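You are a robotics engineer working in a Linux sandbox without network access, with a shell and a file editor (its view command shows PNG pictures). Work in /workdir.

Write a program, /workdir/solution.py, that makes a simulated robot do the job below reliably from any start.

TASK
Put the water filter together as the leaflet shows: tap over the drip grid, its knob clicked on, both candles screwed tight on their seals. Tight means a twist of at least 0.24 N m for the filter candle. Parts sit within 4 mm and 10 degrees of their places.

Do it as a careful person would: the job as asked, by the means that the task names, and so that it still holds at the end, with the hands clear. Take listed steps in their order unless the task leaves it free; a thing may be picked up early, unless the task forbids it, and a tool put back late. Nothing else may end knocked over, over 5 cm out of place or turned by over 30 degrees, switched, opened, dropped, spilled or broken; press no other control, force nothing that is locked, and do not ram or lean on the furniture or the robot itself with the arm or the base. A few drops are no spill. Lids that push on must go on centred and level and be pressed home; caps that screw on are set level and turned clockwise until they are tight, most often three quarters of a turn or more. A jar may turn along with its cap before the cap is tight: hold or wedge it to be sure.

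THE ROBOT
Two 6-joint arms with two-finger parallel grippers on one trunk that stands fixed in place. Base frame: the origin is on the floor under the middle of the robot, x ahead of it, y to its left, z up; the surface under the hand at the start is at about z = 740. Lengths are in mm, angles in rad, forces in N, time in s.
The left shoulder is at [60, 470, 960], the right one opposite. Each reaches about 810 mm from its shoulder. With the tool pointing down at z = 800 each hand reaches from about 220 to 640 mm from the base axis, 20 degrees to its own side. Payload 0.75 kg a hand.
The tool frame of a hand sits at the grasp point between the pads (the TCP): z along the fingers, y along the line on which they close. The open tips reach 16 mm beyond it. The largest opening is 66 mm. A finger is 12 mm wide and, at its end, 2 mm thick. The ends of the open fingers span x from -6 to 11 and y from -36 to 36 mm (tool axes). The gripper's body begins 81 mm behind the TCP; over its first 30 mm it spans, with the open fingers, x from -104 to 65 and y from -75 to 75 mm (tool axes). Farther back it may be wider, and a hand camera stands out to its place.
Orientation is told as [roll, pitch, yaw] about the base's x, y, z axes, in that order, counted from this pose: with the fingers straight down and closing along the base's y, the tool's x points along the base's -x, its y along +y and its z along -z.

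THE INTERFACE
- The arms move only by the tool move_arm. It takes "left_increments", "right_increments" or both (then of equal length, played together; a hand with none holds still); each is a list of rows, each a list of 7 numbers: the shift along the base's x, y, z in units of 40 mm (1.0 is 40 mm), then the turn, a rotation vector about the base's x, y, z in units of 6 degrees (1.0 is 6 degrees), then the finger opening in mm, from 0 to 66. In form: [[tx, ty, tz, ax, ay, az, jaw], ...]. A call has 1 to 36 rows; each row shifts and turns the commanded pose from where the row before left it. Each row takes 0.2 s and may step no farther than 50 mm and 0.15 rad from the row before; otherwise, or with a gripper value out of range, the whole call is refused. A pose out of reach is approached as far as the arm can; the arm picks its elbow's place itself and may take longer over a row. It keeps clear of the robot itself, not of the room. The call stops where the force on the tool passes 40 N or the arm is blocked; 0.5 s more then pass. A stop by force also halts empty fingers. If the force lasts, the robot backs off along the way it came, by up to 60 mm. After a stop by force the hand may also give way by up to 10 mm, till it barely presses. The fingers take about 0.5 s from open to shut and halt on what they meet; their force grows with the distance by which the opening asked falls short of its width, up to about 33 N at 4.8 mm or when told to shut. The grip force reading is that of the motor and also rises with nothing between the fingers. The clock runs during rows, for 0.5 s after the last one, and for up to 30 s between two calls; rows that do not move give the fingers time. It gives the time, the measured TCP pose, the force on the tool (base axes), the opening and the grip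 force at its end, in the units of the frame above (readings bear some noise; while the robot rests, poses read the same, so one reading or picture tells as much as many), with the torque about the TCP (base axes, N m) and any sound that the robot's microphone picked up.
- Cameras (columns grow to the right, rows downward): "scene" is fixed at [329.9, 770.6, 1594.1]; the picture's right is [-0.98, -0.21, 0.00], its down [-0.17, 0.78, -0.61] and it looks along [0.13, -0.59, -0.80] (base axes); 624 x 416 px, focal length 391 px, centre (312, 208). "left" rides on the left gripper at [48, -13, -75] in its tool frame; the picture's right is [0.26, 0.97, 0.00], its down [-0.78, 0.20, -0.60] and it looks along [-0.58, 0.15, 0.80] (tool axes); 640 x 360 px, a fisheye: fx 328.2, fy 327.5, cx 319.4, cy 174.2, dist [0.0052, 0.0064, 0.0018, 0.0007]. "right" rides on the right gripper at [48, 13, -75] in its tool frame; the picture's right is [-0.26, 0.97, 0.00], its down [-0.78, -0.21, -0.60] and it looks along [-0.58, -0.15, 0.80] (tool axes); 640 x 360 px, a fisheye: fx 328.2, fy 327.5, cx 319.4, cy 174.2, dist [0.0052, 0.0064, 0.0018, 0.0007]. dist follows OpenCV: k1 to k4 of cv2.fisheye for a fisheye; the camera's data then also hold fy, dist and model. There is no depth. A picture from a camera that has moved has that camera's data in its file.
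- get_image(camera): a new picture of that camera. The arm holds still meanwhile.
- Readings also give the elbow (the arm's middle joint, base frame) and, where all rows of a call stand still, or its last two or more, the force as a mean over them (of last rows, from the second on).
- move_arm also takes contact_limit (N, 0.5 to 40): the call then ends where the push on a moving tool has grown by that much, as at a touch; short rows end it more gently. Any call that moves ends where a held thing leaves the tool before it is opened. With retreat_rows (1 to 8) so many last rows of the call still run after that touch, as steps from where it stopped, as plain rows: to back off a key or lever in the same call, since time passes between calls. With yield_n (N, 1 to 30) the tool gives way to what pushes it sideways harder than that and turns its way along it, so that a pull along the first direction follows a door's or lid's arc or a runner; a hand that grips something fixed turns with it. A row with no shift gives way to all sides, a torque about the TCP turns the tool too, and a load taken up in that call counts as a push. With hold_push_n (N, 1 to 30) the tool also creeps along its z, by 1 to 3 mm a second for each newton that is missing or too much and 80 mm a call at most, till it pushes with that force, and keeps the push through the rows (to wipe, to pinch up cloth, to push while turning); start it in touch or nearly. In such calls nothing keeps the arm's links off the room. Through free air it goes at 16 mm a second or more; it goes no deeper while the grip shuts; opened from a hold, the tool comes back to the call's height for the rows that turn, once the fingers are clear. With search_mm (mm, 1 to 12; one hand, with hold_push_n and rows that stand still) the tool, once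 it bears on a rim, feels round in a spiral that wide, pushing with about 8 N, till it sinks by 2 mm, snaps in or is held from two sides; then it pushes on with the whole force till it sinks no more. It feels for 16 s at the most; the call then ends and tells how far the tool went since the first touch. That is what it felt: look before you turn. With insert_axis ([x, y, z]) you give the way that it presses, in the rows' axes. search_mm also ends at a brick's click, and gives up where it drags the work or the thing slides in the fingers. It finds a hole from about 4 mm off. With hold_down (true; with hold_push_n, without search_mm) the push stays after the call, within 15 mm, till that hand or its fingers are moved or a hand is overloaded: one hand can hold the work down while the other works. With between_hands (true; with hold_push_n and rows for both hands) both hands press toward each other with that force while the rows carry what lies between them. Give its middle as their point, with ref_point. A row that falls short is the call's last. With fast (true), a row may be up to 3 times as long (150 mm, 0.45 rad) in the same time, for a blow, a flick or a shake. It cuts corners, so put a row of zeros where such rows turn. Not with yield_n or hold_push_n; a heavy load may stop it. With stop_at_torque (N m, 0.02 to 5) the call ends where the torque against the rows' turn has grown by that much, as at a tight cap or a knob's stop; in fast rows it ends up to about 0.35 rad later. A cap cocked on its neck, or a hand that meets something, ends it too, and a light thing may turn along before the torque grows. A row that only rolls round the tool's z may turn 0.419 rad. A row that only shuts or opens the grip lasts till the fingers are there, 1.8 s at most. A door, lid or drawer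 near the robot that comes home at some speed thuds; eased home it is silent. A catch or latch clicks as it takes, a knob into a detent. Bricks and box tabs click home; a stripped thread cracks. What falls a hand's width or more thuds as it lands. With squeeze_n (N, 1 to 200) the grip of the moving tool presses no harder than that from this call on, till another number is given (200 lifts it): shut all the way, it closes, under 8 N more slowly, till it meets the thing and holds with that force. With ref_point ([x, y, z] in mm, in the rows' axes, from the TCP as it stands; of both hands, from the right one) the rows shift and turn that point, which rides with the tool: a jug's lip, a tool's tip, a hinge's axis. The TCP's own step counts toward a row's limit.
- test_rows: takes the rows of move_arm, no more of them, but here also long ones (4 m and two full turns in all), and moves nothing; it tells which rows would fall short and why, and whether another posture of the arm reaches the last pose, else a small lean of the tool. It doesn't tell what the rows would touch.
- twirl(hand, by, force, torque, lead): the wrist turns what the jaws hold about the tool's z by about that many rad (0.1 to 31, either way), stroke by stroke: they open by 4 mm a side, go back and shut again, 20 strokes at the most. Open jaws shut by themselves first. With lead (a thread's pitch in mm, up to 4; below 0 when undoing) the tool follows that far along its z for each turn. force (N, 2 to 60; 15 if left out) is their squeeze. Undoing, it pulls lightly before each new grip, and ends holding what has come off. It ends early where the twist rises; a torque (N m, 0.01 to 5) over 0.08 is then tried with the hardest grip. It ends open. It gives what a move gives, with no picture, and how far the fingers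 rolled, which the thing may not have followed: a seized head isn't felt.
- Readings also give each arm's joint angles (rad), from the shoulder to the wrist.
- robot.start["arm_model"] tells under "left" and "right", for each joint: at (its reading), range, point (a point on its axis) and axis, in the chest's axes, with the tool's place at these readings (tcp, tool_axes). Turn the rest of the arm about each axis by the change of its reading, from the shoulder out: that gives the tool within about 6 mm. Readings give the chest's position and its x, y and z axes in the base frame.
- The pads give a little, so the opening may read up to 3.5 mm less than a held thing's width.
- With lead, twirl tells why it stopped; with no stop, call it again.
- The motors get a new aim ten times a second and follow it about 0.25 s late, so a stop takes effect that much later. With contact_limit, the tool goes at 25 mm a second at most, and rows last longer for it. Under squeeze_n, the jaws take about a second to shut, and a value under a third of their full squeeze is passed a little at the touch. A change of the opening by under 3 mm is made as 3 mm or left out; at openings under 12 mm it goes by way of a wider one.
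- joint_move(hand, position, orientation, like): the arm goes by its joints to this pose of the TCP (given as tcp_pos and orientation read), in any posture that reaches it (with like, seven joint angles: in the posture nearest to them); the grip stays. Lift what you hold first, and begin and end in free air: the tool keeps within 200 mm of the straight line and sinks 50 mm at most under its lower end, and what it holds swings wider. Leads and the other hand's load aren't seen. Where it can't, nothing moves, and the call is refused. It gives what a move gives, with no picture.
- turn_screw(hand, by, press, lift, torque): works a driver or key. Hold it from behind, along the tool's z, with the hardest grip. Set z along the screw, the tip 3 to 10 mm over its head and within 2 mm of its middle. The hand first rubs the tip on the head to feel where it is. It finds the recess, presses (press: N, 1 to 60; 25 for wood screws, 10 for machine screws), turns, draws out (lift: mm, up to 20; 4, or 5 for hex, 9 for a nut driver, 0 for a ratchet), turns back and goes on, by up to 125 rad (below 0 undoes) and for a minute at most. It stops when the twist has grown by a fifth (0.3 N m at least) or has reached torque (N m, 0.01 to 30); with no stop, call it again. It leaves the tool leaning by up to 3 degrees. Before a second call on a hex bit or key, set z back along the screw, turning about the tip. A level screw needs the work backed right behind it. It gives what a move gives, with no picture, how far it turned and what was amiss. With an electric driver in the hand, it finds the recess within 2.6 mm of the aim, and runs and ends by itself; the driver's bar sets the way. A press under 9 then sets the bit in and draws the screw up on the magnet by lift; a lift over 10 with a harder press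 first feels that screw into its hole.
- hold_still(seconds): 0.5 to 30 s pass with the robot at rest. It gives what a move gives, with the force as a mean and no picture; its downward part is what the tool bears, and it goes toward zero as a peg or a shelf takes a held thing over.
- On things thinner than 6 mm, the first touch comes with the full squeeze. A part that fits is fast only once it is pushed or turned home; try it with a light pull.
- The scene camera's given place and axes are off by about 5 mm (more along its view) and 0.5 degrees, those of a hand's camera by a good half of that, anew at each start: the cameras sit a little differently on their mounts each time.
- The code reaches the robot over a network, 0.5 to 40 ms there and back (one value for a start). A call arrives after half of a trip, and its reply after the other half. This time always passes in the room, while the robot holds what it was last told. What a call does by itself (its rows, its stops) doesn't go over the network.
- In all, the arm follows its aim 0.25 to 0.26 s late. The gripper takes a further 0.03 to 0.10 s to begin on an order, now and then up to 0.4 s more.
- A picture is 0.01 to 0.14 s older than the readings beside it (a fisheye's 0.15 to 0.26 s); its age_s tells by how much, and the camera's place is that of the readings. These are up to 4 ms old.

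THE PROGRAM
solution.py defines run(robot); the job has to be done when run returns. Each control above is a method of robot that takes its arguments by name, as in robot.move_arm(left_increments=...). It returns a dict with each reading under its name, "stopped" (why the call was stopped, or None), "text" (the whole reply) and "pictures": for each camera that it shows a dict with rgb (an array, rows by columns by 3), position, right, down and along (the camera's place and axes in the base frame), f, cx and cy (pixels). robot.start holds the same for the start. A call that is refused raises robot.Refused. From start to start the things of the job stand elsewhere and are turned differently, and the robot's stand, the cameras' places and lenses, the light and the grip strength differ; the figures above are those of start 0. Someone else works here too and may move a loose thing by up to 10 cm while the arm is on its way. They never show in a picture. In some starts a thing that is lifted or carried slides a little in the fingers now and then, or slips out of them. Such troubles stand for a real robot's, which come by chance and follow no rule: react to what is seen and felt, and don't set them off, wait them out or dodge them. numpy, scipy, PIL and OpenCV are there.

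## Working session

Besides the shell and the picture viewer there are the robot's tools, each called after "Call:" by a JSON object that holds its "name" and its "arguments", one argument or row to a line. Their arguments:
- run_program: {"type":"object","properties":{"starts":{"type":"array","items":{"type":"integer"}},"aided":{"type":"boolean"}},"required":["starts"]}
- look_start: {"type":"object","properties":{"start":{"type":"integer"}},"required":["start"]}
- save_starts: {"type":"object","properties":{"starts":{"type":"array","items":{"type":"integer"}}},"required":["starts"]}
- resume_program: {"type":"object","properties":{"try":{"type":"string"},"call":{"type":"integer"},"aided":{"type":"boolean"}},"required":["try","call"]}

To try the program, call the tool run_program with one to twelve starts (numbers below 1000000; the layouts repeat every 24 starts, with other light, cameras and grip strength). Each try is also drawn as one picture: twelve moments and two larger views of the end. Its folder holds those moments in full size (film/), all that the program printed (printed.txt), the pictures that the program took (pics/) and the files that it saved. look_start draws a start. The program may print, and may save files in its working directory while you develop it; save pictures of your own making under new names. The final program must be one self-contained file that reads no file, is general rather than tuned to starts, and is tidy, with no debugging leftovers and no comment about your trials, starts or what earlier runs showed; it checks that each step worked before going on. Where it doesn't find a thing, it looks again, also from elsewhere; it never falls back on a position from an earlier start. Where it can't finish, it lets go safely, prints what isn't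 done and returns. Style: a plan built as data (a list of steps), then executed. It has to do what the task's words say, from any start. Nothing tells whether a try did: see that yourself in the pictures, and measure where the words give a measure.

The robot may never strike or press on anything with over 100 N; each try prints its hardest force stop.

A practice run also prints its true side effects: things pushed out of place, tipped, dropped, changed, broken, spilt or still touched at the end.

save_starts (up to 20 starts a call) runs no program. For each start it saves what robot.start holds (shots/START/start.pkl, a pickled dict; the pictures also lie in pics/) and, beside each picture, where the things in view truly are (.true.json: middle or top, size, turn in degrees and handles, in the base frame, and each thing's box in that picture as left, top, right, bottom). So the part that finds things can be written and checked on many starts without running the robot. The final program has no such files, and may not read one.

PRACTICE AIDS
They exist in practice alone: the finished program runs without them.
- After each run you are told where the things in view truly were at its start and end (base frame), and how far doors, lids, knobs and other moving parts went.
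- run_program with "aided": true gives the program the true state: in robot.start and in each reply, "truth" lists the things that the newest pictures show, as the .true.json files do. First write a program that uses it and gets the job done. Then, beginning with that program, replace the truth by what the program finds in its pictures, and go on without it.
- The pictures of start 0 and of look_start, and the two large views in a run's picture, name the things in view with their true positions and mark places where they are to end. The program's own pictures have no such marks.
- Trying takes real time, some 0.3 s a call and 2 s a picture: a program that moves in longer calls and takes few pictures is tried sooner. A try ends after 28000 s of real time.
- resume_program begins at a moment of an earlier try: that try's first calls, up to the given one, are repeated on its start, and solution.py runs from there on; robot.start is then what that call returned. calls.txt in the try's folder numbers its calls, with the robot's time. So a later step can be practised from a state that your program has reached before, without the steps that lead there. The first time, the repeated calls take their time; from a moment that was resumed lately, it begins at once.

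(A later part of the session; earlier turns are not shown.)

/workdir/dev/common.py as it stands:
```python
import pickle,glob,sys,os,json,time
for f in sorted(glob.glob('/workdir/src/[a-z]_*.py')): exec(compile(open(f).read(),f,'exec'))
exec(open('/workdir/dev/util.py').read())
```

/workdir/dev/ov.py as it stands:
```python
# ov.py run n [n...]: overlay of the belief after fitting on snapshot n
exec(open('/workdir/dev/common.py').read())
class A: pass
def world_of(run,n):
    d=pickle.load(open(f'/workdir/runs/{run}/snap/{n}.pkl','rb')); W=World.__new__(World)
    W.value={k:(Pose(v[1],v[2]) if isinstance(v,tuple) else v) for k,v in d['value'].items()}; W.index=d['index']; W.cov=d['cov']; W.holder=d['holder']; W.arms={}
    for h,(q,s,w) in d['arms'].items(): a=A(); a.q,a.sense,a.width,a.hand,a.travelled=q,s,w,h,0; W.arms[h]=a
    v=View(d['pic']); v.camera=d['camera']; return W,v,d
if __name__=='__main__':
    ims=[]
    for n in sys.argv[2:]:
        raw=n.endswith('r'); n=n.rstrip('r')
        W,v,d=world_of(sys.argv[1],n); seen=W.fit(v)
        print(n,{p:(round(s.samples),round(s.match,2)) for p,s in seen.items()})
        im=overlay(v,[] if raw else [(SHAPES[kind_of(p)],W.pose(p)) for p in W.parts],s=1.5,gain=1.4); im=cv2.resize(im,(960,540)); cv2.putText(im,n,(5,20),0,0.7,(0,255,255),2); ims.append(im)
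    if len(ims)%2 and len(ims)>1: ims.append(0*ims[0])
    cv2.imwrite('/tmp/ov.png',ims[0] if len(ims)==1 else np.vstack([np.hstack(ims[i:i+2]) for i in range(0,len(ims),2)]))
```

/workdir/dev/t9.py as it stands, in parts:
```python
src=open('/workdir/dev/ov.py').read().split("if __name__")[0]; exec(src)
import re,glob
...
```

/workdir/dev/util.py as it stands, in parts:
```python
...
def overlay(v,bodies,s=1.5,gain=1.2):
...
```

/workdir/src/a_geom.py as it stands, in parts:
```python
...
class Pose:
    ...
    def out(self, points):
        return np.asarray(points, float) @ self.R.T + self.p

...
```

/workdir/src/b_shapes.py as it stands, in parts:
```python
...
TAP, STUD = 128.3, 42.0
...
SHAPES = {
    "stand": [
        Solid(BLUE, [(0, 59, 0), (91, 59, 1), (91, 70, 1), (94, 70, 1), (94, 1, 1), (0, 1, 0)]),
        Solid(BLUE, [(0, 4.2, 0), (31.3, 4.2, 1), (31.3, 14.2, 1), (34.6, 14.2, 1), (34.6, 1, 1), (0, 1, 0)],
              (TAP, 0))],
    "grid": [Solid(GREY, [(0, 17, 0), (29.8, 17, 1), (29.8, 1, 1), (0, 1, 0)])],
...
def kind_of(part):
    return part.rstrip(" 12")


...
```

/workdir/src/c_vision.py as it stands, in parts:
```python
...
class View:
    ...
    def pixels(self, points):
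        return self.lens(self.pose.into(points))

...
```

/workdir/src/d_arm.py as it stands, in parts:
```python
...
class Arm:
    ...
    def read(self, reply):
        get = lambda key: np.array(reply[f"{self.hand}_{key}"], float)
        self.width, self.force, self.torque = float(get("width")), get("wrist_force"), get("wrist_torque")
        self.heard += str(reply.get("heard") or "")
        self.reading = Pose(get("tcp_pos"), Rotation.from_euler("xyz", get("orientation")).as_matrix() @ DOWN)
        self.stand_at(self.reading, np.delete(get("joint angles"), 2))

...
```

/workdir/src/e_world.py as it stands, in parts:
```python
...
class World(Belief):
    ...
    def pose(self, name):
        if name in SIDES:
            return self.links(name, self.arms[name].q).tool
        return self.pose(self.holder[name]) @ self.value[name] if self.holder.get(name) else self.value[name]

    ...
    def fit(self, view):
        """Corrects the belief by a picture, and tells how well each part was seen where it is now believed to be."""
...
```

```bash
cd /workdir; awk '/STEP 6 /{f=1} /STEP 7 /{f=0} f' runs/049_start4009/dev.txt | cut -c1-215; awk '/STEP 6 /{f=1} /STEP 7 /{f=0} f' runs/049_start4010/dev.txt | grep -A14 TWIST | cut -c1-215
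```

```text
 612 #244 STEP 6 turn the tap true over the grid clock 
 614 #245   look82 s [-0.   0.  -0.1] [-0. -0. -0.] stand:94/0.58/a13 m0.0 e1.2,-0.5,0.5 y0.1; tap tank:78/0.49 m0.1 e1.0,-0.9,0.6 y-0.3; grid:12/0.71 m0.1 e1.6,-1.0,0.3; knob:6/0.67 m0.1 e0.9,0.1,0.4
 614 #245 STUDY tap tank right
 620 #247   mv l 38 [ 207  692 1010] err [-0.3  1.6  2.2] [-4 -1 -7  0  3 -4] F [-2 -1  1] w 33.8  
 622 #249   mv r 11 [ 285 -172 1048] err [-0.3  0.2  0.1] [ 0  2 -3  2  4 -1] F [1 3 1] w 65.7  
 625 #250   look83 right [ 0.2 -0.2  0.2] [-1. -2.  1.] tap tank:393/0.49 m0.3 e0.9,-0.5,0.6 y0.0; stand:335/0.50/a26 m0.2 e1.1,-0.3,0.5 y0.1; grid:47/0.63 m0.2 e1.4,-1.0,0.4; knob:38/0.48 m0.4 e0.8,-0.2,0.4
 627 #251   mv r 10 [ 246 -109 1103] err [ 0.1  1.1 -0.9] [ 2  2 -1 -2 -3  0] F [1 3 0] w 65.7  
 630 #252   look84 right [ 1.1 -0.7  0.1] [ 1. -1. -3.] tap tank:354/0.54 m0.2 e0.7,-0.4,0.6 y-0.4; stand:282/0.56/a14 m0.2 e1.0,-0.2,0.5 y0.0; knob:31/0.54 m1.0 e0.8,0.8,0.4; grid:15/0.78 m0.3 e1.3,-0.7,0.4
 633 #253   mv r 16 [ 328 -465 1010] err [-0.8 -0.4  0.7] [-1 -2  0 -1  4 -2] F [0 0 1] w 65.7  
 637 #255   mv l 30 [ 199  -61 1038] err [-1.2 -1.  -1.1] [ 2  4 -4  0  1  2] F [  3 -19   8] w 65.7  
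 639 #256   look85 left [0.  0.6 0.6] [-0. -2.  2.] tap tank:329/0.54 m0.2 e0.9,-0.4,0.6 y-0.3; stand:233/0.50 m0.2 e1.2,-0.3,0.6 y0.0; knob:38/0.66 m0.3 e1.0,0.5,0.4
 641 #257   mv l 10 [ 274   -1 1087] err [ 0.4 -0.7 -1.6] [-1  3  1  1 -3 -1] F [ 10 -20  12] w 65.7  
 643 #258   look86 left [-0.2 -0.   0.1] [-1. -1. -0.] tap tank:320/0.55/a9 m0.0 e0.9,-0.5,0.6 y-3.9; stand:273/0.51/a15 m0.1 e1.2,-0.3,0.6 y0.0; knob:31/0.27 m8.0 e2.4,8.3,0.4; grid:22/0.79 m0.1 e1.6,-0.8,0.4
 643 #258 TWIST tap tank right 0.050686865325327624
 647 #259   mv l 27 [ 207  693 1010] err [-1.1 -0.5  1.5] [-3 -8  2  1  1 -4] F [-3 -4 -4] w 65.7  
 648 #260 TAKE_RIM tap tank right -2.3237401400817106
 650 #261   mv r 12 [ 336 -211  961] err [ 0.5 -1.2 -0.5] [-3  3 -2  0  5 -6] F [ 3  3 -1] w 20.8  
 652 #262   look87 right [ 0.5 -0.3 -0.3] [-2. -1. -0.] stand:115/0.48 m0.1 e1.2,-0.3,0.6 y0.0; tap tank:80/0.47 m0.1 e0.9,-0.4,0.7 y-3.9
 653 #263   mv r 4 [ 336 -211  941] err [-0.8  1.  -1.5] [ 2  4 -1  2  0  2] F [ 0  0 -4] w 20.8  
 654 #264   mv r 5 [ 336 -211  914] err [0.4 0.1 1.3] [-1 -3 -1  0  0  3] F [3 2 1] w 20.8  
 659 #266   mv r 4 [ 341 -212  916] err [ 1.2 -0.7 -0.1] [-2  1 -2 -2  1  0] F [-11  -7   0] w 2.3 push 
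 661 #268   mv r 6 [ 342 -212  961] err [-0.5  0.2  1.6] [ 2 -7  4 -1 -4  2] F [-3 -1 -3] w 12.4  
 663 #269   look88 right [ 0.3 -0.2 -0.2] [-2. -1. -0.] stand:132/0.47 m0.4 e0.8,-0.1,0.6 y0.0; tap tank:88/0.52 m0.7 e1.1,0.3,0.7 y-4.1
 663 #269 STUDY tap tank right
 666 #270   mv r 13 [ 284 -170 1048] err [ 0.2 -0.6  0.3] [ 0 -2  2 -3 -1  1] F [-3 -4 -4] w 65.7  
 669 #271   look89 right [-0.   0.   0.5] [ 2. -1.  0.] tap tank:392/0.50 m0.3 e1.2,0.1,0.7 y-3.9; stand:330/0.50/a22 m0.2 e0.8,-0.3,0.6 y0.2; grid:40/0.63 m0.6 e1.1,-1.1,0.4; knob:38/0.18 m0.7 e1.1,9.9,0.4
 671 #272   mv r 10 [ 245 -109 1102] err [-0.7 -0.1  0.1] [ 1 -1  1  0  0  0] F [-4 -7 -7] w 65.7  
 674 #273   look90 right [ 0.5 -0.2  0.3] [ 2.  0. -2.] tap tank:354/0.54 m0.0 e1.2,0.0,0.7 y0.0; stand:275/0.56/a12 m0.1 e0.8,-0.3,0.6 y0.1; knob:31/0.53 m8.8 e-0.3,1.2,0.4; grid:14/0.75 m0.3 e1.1,-0.9,0.4
 676 #274   mv r 16 [ 328 -465 1010] err [-0.2 -0.4  0.6] [ 1 -4  2 -3 -2 -1] F [-3  0 -2] w 65.7  
 680 #276   mv l 30 [ 198  -65 1038] err [ 0.2 -0.2  1.5] [-1  2 -8  1  5 -2] F [  2 -14   6] w 65.7  
 683 #277   look91 left [-0.2  0.2 -0.8] [ 3. -0.  1.] tap tank:322/0.54 m0.2 e1.4,-0.0,0.7 y0.2; stand:233/0.51 m0.2 e1.0,-0.3,0.7 y0.1; knob:35/0.62 m0.5 e-0.1,0.7,0.5
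 685 #278   mv l 9 [ 264   31 1058] err [-0.2  0.2 -2.2] [ 1  2  3 -3 -1  3] F [ 1 -2  0] w 65.7  
 687 #279   look92 left [-0.2 -0.3 -0.4] [ 0.  0. -1.] tap tank:304/0.54 m0.1 e1.4,-0.1,0.7 y0.1; stand:224/0.51 m0.1 e1.0,-0.3,0.7 y0.1; knob:31/0.51 m0.3 e0.1,1.0,0.4; grid:16/0.66 m0.1 e1.3,-0.8,0.5
 687 #279 TWIST tap tank right -0.0865103032755341
 690 #280   mv l 26 [ 207  693 1011] err [0.4 0.9 1.5] [-1 -4 -2  0 -4 -2] F [2 2 1] w 65.7  
 691 #281 TAKE_RIM tap tank right -2.322983973464619
 693 #282   mv r 12 [ 336 -210  961] err [ 0.1 -0.1 -0.8] [-1  3 -1  1  1 -8] F [-4 -3 -4] w 20.6  
 696 #283   look93 right [ 0.2  0.3 -0.3] [ 0. -0.  1.] stand:112/0.45 m0.0 e1.0,-0.3,0.7 y0.1; tap tank:93/0.41 m0.0 e1.4,-0.0,0.7 y0.1
 697 #284   mv r 4 [ 335 -211  941] err [-0.1 -0.6 -0.7] [-1  2  0  0  2  5] F [ 1  0 -1] w 20.6  
 698 #285   mv r 5 [ 336 -212  914] err [-0.4  0.1  0.4] [ 1 -1  0 -1  1  5] F [-1  1  0] w 20.6  
 702 #287   mv r 6 [ 329 -207  915] err [-1.5  1.3 -0.4] [ 6  1  0 -1  1  4] F [ 8  8 -5] w 2.3 push 
 705 #289   mv r 6 [ 328 -205  960] err [0.9 0.9 1.6] [ 0 -2 -3  0 -2 -2] F [5 5 3] w 12.4  
 707 #290   look94 right [ 0.2 -0.6 -0.5] [-3.  1. -1.] stand:124/0.46 m0.2 e0.9,-0.2,0.7 y0.1; tap tank:101/0.52 m0.2 e0.9,0.6,0.7 y-0.3
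 707 #290 STUDY tap tank right
 709 #291   mv r 13 [ 285 -168 1049] err [-0.5 -0.1  2.5] [ 2 -6 -1 -2  0  1] F [1 1 0] w 65.9  
 712 #292   look95 right [-0.2  0.2  0.6] [ 3. -1.  0.] tap tank:393/0.50 m0.2 e0.9,0.4,0.7 y-0.1; stand:319/0.48/a20 m0.3 e0.8,-0.4,0.7 y0.3; knob:36/0.46 m0.7 e0.4,-0.6,0.4; grid:32/0.64 m0.7 e1.1,-1.4,0.5
 714 #293   mv r 10 [ 246 -107 1102] err [ 0.2  0.6 -1.5] [ 0  4 -1  0  0  2] F [0 1 1] w 65.9  
 717 #294   look96 right [ 0.7 -0.2  0.1] [ 1. -0. -2.] tap tank:356/0.53 m0.2 e0.7,0.4,0.7 y-0.5; stand:286/0.57/a15 m0.1 e0.8,-0.4,0.7 y0.1; knob:31/0.50 m0.8 e0.4,0.2,0.3; grid:16/0.84 m0.6 e1.1,-0.8,0.5
 719 #295   mv r 16 [ 328 -465 1010] err [-1.1  0.5  1. ] [ 4 -6  2 -3  1  2] F [4 0 4] w 65.9  
 724 #297   mv l 30 [ 199  -60 1038] err [-0.9  0.4  1. ] [ 0  0 -4  3  6  2] F [-2 14 -7] w 65.7  
 726 #298   look97 left [-0.2 -0.  -0.5] [ 1. -1.  0.] tap tank:335/0.54 m0.1 e0.9,0.4,0.7 y-0.4; stand:233/0.51 m0.2 e0.9,-0.4,0.7 y0.1; knob:37/0.59 m0.2 e0.5,0.1,0.4
 729 #299   mv l 10 [ 274    2 1088] err [ 0.2 -0.2 -0.2] [ 0  2 -3 -1  1 -1] F [ -6  12 -10] w 65.7  
 732 #300   look98 left [ 0.2 -0.4 -0.5] [-1. -1.  0.] tap tank:320/0.56/a12 m0.0 e0.8,0.3,0.7 y-5.0; stand:267/0.54/a17 m0.1 e1.0,-0.4,0.7 y0.1; knob:30/0.20 m10.0 e2.6,9.9,0.4; grid:22/0.79 m0.1 e1.3,-0.8,0.5
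 732 #300 TWIST tap tank right 0.10512952287283683
 735 #301   mv l 27 [ 207  693 1011] err [-0.8 -0.7  0.2] [ 0 -6  5 -1 -3  0] F [-2 -3 -4] w 65.7  
 736 #302 TAKE_RIM tap tank right -2.32342373863041
 737 #303   mv r 12 [ 336 -211  961] err [ 0.2  0.  -0.5] [-1  2  0  1  0 -4] F [-3 -2 -4] w 21.0  
 739 #304   look99 right [ 0.   0.  -0.4] [-1.  1.  0.] stand:112/0.46 m0.0 e1.0,-0.4,0.8 y0.1; tap tank:91/0.45 m0.0 e0.8,0.4,0.7 y-5.0
 741 #305   mv r 4 [ 336 -211  941] err [ 0.  -0.5 -1. ] [ 0  5 -3 -1  5  4] F [-1 -1 -3] w 21.0  
 742 #306   mv r 5 [ 336 -211  914] err [ 0.9 -0.  -0.9] [-1  4 -2 -1  0  0] F [ 2  1 -2] w 21.0  
 746 #308   mv r 7 [ 346 -215  914] err [ 2.  -1.2  0.4] [-4  1 -3 -3  1 -6] F [-3 -3  0] w 2.7 push 
 749 #310   mv r 6 [ 348 -216  960] err [0.1 0.4 2.1] [ 1 -5 -1  0 -1  2] F [ 0  1 -1] w 12.8  
 751 #311   look100 right [ 0.1 -0.2 -0.1] [-2. -1.  1.] stand:142/0.44 m0.3 e0.7,-0.2,0.8 y0.1; tap tank:82/0.48 m0.4 e1.0,1.0,0.7 y-5.4
 751 #311 STUDY tap tank right
 754 #312   mv r 12 [ 284 -171 1048] err [-0.3  0.5  0.1] [ 3 -2  2 -3 -4  1] F [-2 -1 -4] w 65.7  
 756 #313   look101 right [-0.2  0.4  0.5] [ 3. -0.  1.] tap tank:393/0.49 m0.4 e1.1,0.6,0.7 y-5.4; stand:330/0.50/a22 m0.3 e0.7,-0.5,0.8 y0.1; grid:41/0.58 m0.3 e1.0,-0.9,0.5; knob:38/0.17 m0.5 e1.6,13.1,0.4
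 759 #314   mv r 10 [ 245 -110 1102] err [-0.6 -0.5  1.3] [ 1 -3 -1 -2  2  1] F [ -7 -11 -10] w 65.7  
 762 #315   look102 right [ 0.3 -0.1  0.3] [ 2.  1. -2.] tap tank:354/0.54 m0.0 e1.1,0.6,0.7 y0.5; stand:265/0.58/a11 m0.1 e0.7,-0.4,0.8 y-0.0; knob:31/0.37 m13.2 e-0.4,-0.0,0.4; grid:14/0.79 m0.2 e1.1,-0.6,0.5
 764 #316   mv r 16 [ 329 -466 1010] err [-0.6 -0.3 -0.2] [-1 -1  2 -1  0 -1] F [-2  0 -2] w 65.7  
 769 #318   mv l 30 [ 198  -68 1038] err [-0.9 -0.1 -0. ] [ 0  3 -6  4  6 -4] F [ 0 -1  0] w 65.7  
 772 #319   look103 left [-0.1  0.2 -0.7] [ 2. -0.  1.] tap tank:319/0.54 m0.2 e1.3,0.5,0.7 y0.1; stand:234/0.50 m0.1 e0.8,-0.4,0.8 y-0.0; knob:38/0.55 m1.0 e-0.1,0.9,0.4
 774 #320   mv l 9 [ 264   29 1058] err [ 0.8 -0.7 -2. ] [ 3  5  0 -9 -3  6] F [ 4 -9  2] w 65.7  
 776 #321   look104 left [ 0.  -0.2 -0.3] [ 0. -0. -0.] tap tank:308/0.54 m0.1 e1.4,0.5,0.7 y0.1; stand:226/0.51 m0.0 e0.9,-0.4,0.8 y-0.0; knob:30/0.44 m0.1 e0.0,0.9,0.4; grid:15/0.58 m0.1 e1.2,-0.6,0.5
 776 #321 === STATE 321 before step 7
 573 #223 TWIST tap tank right 0.1335955150582393
 577 #224   mv l 27 [ 215  697 1007] err [0.1 0.5 0.9] [ 0 -2 -1 -1 -1  0] F [-1 -1 -2] w 66.1  
 577 #225 TAKE_RIM tap tank right -2.3308337088217983
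 579 #226   mv r 13 [ 347 -203  960] err [ 1.  -0.1 -1.8] [-1  7 -3 -3  1 -4] F [6 5 1] w 21.3  
 581 #227   look76 right [ 0.2  0.3 -0.3] [ 1. -1.  2.] stand:125/0.44 m0.0 e-2.9,1.0,0.6 y0.4; tap tank:91/0.46 m0.0 e-2.3,1.2,0.6 y-5.3
 583 #228   mv r 4 [ 346 -204  940] err [-0.1 -0.4  0.7] [-1 -3  1  1  0  2] F [-3 -3 -3] w 21.3  
 584 #229   mv r 5 [ 346 -204  913] err [0.4 0.1 0.4] [ 1  2 -4 -4  5  3] F [3 3 0] w 21.3  
 588 #231   mv r 9 [ 358 -207  914] err [ 1.7 -1.  -0.2] [-4  2 -2 -3 -1  6] F [-10  -9   0] w 2.8 push 
 591 #233   mv r 6 [ 360 -209  959] err [ 0.5 -0.   0.1] [-1  0 -1 -1 -1 -2] F [3 3 1] w 12.9  
 593 #234   look77 right [ 0.3 -0.3 -0.3] [-1. -0.  0.] stand:151/0.45 m0.3 e-3.3,0.6,0.6 y-0.6; tap tank:82/0.55 m0.4 e-2.0,1.2,0.6 y-6.3
 593 #234 STUDY tap tank right
 595 #235   mv r 12 [ 294 -155 1048] err [ 0.8 -1.5  0.7] [-2 -5  4 -4 -3 -3] F [3 2 2] w 65.8  
 598 #236   look78 right [-0.4  0.2  0.8] [ 4.  1. -0.] tap tank:387/0.51 m0.1 e-2.1,1.2,0.6 y-6.2; stand:339/0.54/a29 m0.0 e-3.3,0.5,0.7 y-0.5; knob:38/0.21 m0.4 e-3.7,14.3,0.3; grid:33/0.70 m0.5 e-3.3,0.1,0.2
 600 #237   mv r 11 [ 259  -91 1101] err [-0.3  0.6 -0.6] [ 1  4 -4  1  3 -1] F [-1 -1 -3] w 65.8  
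 603 #238   look79 right [ 0.1 -0.   0.2] [ 1. -0.  1.] tap tank:347/0.55/a9 m0.2 e-2.2,1.0,0.6 y-2.3; stand:278/0.56/a13 m0.1 e-3.3,0.4,0.7 y-0.6; knob:31/0.28 m9.2 e-5.4,5.3,0.3; grid:14/0.86 m0.0 e-3.3,0.1,0.2
--
 618 #244 TWIST tap tank right -0.12259527305589124
 622 #245   mv l 27 [ 215  697 1008] err [-0.1 -0.8  1. ] [ 0 -8  5  1 -5  0] F [-1 -1 -1] w 66.1  
 622 #246 TAKE_RIM tap tank right -2.3298292819498507
 625 #247   mv r 13 [ 346 -203  960] err [-0.5 -0.2 -0.8] [ 2  4 -2 -4  5 -1] F [ 0  0 -1] w 21.0  
 627 #248   look82 right [ 0.1  0.2 -0.4] [-0. -0.  2.] stand:129/0.47 m0.0 e-3.3,0.3,0.7 y-0.6; tap tank:90/0.48 m0.1 e-2.3,1.0,0.6 y-0.5
 628 #249   mv r 4 [ 346 -204  940] err [ 0.6 -0.  -0.5] [-2  3 -2  1  1 -3] F [ 2  2 -2] w 21.0  
 629 #250   mv r 5 [ 346 -204  913] err [0.5 0.6 0.5] [ 0 -1  0  0 -3  1] F [5 6 1] w 21.0  
 634 #252   mv r 8 [ 337 -197  914] err [-1.4  1.2 -0.4] [ 4 -2  5  1 -6  4] F [14 12 -3] w 3.1 push 
 636 #254   mv r 6 [ 336 -195  959] err [ 0.2 -0.2  0.9] [ 1 -3  1 -4 -1 -2] F [3 2 0] w 12.9  
 638 #255   look83 right [-0.1  0.1 -0.3] [-0.  1.  0.] stand:139/0.45 m0.2 e-3.3,1.1,0.7 y0.4; tap tank:92/0.52 m0.3 e-2.7,0.8,0.6 y-0.8
 638 #255 STUDY tap tank right
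 640 #256   mv r 13 [ 295 -153 1048] err [-0.8 -0.2  0.7] [ 2 -3  2  0  0  3] F [-3 -4 -6] w 66.1  
 643 #257   look84 right [0.  0.1 1. ] [ 4. -2. -1.] tap tank:389/0.48 m0.1 e-2.7,0.8,0.6 y-1.1; stand:334/0.50/a28 m0.1 e-3.2,0.9,0.7 y0.3; knob:37/0.27 m0.9 e-4.8,1.8,0.3; grid:28/0.65 m0.1 e-3.3,0.3,0.2
 645 #258   mv r 10 [ 258  -88 1101] err [ 0.3 -0.3 -0.4] [-1  1  0 -1  1 -1] F [-2 -4 -5] w 66.1  
 647 #259   look85 right [ 0.1 -0.1  0.3] [ 1. -1. -0.] tap tank:344/0.54 m0.1 e-2.7,0.7,0.6 y-0.6; stand:288/0.56/a16 m0.0 e-3.2,0.9,0.7 y0.3; knob:31/0.47 m1.4 e-4.9,0.3,0.3; grid:17/0.83 m0.1 e-3.3,0.2,0.2
```

```bash
cd /workdir; for r in runs/0{32,37,41,49}_start*; do grep -h "TWIST" $r/dev.txt | awk -v r=$(basename $r) '{s=s" "$4 substr($NF,1,6)} END{if(s)print r,s}'; done; cat dev/x3.py | cut -c1-250
```

```text
032_start313  tap0.0556
032_start314  tap0.0484 candle0.0798
032_start321  tap0.0721
032_start322  tap0.0460
037_start2023  candle0.1288
037_start2026  candle0.0829
041_start3000  tap0.0527
041_start3002  tap0.0454 tap-0.046 candle0.0824
049_start4009  tap0.0506 tap-0.086 tap0.1051
049_start4010  tap0.1335 tap-0.122
traced(Job,'pick','insert','lower','leave','drag','set_down','take_rim','twist','tighten','empty_hands','stand_down','rummage','study','found_in_seat')
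_seek=Job.seek
def seek(s,parts,charts=()):
    if parts: log('SEEK',parts); tr_dump(*[kind_of(p) for p in parts])
    return _seek(s,parts,charts)
Job.seek=seek
_fault=Job.fault
def fault(s,part):
    f=_fault(s,part); P=s.world.pose(part)
    if f<8: log('FAULT',part,'%.2f'%f,np.round(s.misfit(part),1),'tilt %.3f'%P.tilt,'yaw %.1f'%np.degrees(wrap(P.yaw-s.world.pose('stand').yaw))); tr_dump(kind_of(part),kind_of(SEATS[part].on))
    return f
Job.fault=fault
_lower=Job.lower
def lower(s,part,facing):
    log('offered',np.round(s.misfit(part),1)); _lower(s,part,facing); log('lowered',np.round(s.misfit(part),1))
Job.lower=lower
_roll=Arm.roll
def roll(s,a):
    r=_roll(s,a); log('  roll %.2f q6 %.3f lag %.0f T'%(a,s.q[5],1000*(joints_for(s.hand,s.aim)[5]-s.q[5])),s.torque,s.reading.p,s.width,r); return r
Arm.roll=roll
_print=print
def print(*a): log('PRINT',*a); _print(*a)
def go(s,first=0,last=99):
    try:
        for k,step in list(enumerate(PLAN))[first:last]:
            log('STEP',k,step.text,'clock',Rec.last['clock'] if Rec.n and hasattr(Rec,'last') and 'clock' in Rec.last else '')
            if s.carry_out(step): s.stand_down(); print('Not done from',step.text); break
            save_state(s,f'before step {k+1}')
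            if k==0: log('table',s.room.table)
        s.world.take('scene'); tr_dump(*SHAPES)
    except Exception: log(traceback.format_exc()); _print('CRASH')
```

```bash
cd /workdir; cat > dev/t10.py <<'E'
src=open('/workdir/dev/ov.py').read().split("if __name__")[0]; exec(src)
ims=[]
for a in sys.argv[1:]:
    run,n=a.split(':'); W,v,d=world_of(run,n); seen=W.fit(v)
    im=overlay(v,[(SHAPES[kind_of(p)],W.pose(p)) for p in ('tap tank','knob','stand','grid') if p in W.parts],s=4,gain=1.3); raw=overlay(v,[],s=4,gain=1.3)
    u=(v.pixels(W.pose('tap tank').out([[TAP,0,35]]))[0]*4).astype(int); P=lambda I:np.pad(I,((300,300),(300,300),(0,0)))[u[1]+100:u[1]+500,u[0]+100:u[0]+500]
    c=np.vstack([P(raw),P(im)]); cv2.putText(c,a,(5,20),0,0.6,(0,255,255),2); ims.append(c)
cv2.imwrite('/tmp/ov.png',np.hstack(ims))
E
OMP_NUM_THREADS=1 python dev/t10.py 049_start4009:83 049_start4009:84 049_start4009:85 049_start4009:86 049_start4010:79; awk '/STEP 6 /{f=1} /TWIST/{f=0} f' runs/049_start4010/dev.txt | grep look | cut -c1-215
```

```text
 540 #210   look71 s [-0.2  0.1  0. ] [ 0. -0.  0.] stand:62/0.60 m0.1 e-2.7,0.6,0.6 y0.5; tap tank:58/0.48 m0.1 e-1.5,0.4,0.6 y-0.5
 551 #215   look72 right [-0.1 -0.5  0.7] [ 2.  0. -1.] tap tank:391/0.47 m0.9 e-1.9,1.2,0.6 y-0.3; stand:324/0.49/a25 m0.6 e-2.9,1.1,0.6 y0.5; knob:37/0.35 m0.3 e-4.1,1.1,0.5; grid:27/0.67 m0.5 e-3.0,0.4,0.3
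 557 #217   look73 right [ 0.4 -0.3  0.5] [ 2. -1. -0.] tap tank:336/0.52 m0.1 e-2.0,1.3,0.6 y-0.2; stand:288/0.57/a16 m0.1 e-2.9,1.1,0.6 y0.4; knob:31/0.44 m0.2 e-4.1,0.8,0.5; grid:16/0.80 m0.0 e-3.0,0.4,0.3
 567 #221   look74 left [ 1.4  0.2 -0. ] [ 1. -0.  1.] tap tank:379/0.45 m0.3 e-2.2,1.3,0.6 y-0.2; stand:241/0.48 m0.1 e-2.9,1.0,0.6 y0.4; knob:32/0.52 m0.2 e-4.2,0.8,0.3
 573 #223   look75 left [-0.1 -0.1  0.8] [-4. -1. -0.] tap tank:325/0.46/a14 m0.1 e-2.3,1.2,0.6 y-5.3; stand:266/0.50/a14 m0.0 e-2.9,1.0,0.6 y0.4; knob:31/0.21 m11.4 e-1.6,11.9,0.3; grid:23/0.61 m0.0 e-3.1,0.4,0.3
```

View /tmp/ov.png

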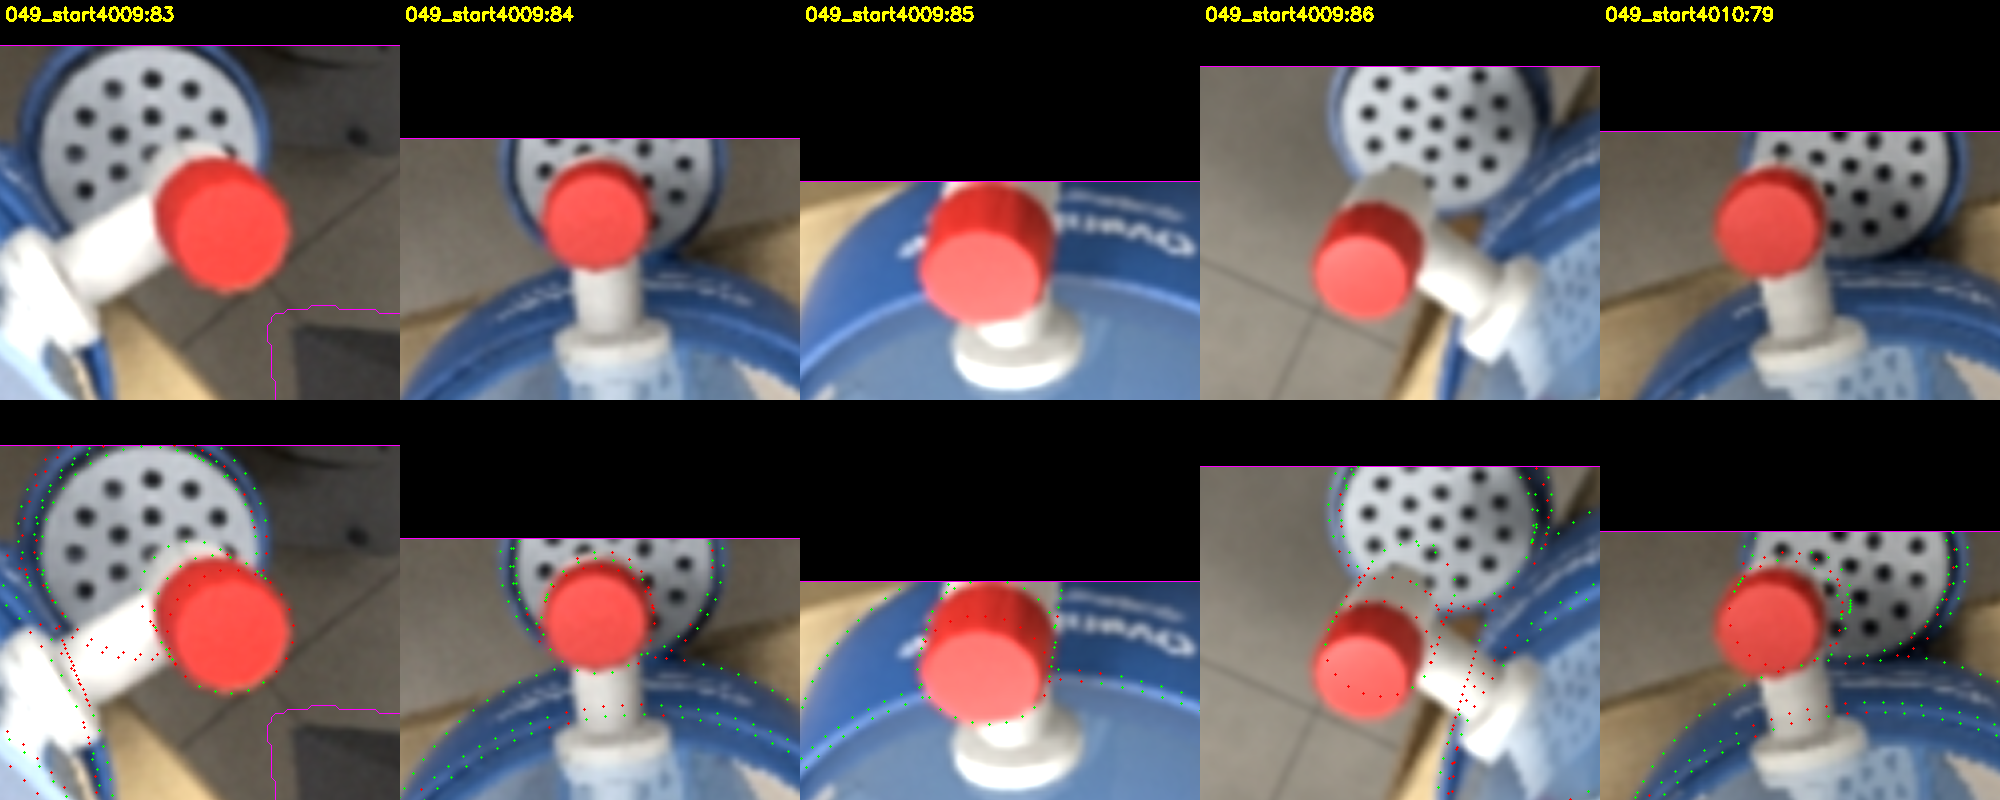

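```bash
cd /workdir; ls src dev | head -100; wc -l src/* solution.py; md5sum solution.py dev/solution_048.py; cat dev/mk.sh; cat dev/r.py
```

```text
dev:
arm.py
as1.py
as2.py
as3.py
as4.py
ba.pkl
ba.py
base.py
calib.py
cams.pkl
cams2.pkl
cl.py
col.py
common.py
ctl.py
ctl2.py
ctl3.py
dbt.py
drop.py
e1.py
e2.py
e3.py
e4.py
e5.py
errdata.pkl
errm.py
errm2.py
errm3.py
errm4.py
errm5.py
fake.py
fing.py
fitall.py
g0.png
g1.png
g2.png
harness.py
kin.py
lm.py
lm2.py
look.py
ly.py
ly2.py
m.png
m2.png
mem.py
mk.sh
mounts.pkl
mv.py
o1.txt
o2.txt
off.py
ov.py
r.py
rect.py
show.sh
solution_036.py
solution_048.py
src_bak10
src_bak7
src_bak8
src_bak9
src_old
st.py
sum.py
t.py
t10.py
t2.py
t3.py
t4.py
t5.py
t6.py
t7.py
t8.py
t9.py
tab.py
top.py
util.py
x1.py
x2.py
x3.py
y2.py
y3.py
y4.py
yaw.py
yw.py
zoom.py

src:
a_geom.py
b_shapes.py
c_vision.py
d_arm.py
e_world.py
f_find.py
g_plan.py
g_room.py
h_moves.py
i_skills.py
    87 src/a_geom.py
   113 src/b_shapes.py
   271 src/c_vision.py
   165 src/d_arm.py
   299 src/e_world.py
   214 src/f_find.py
   259 src/g_plan.py
   200 src/g_room.py
   245 src/h_moves.py
   240 src/i_skills.py
   294 src/j_job.py
  2387 solution.py
  4774 total
d04e70214694f1f1158dbdbda1f2c8cd  solution.py
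d04e70214694f1f1158dbdbda1f2c8cd  dev/solution_048.py
#!/bin/bash
cd /workdir; cat src/[a-z]_*.py > solution.py; [ -n "$1" ] && cat dev/harness.py "$@" >> solution.py; python3 -m py_compile solution.py && wc -l solution.py
def run(robot):
    go(Job(Rec(robot)))
```

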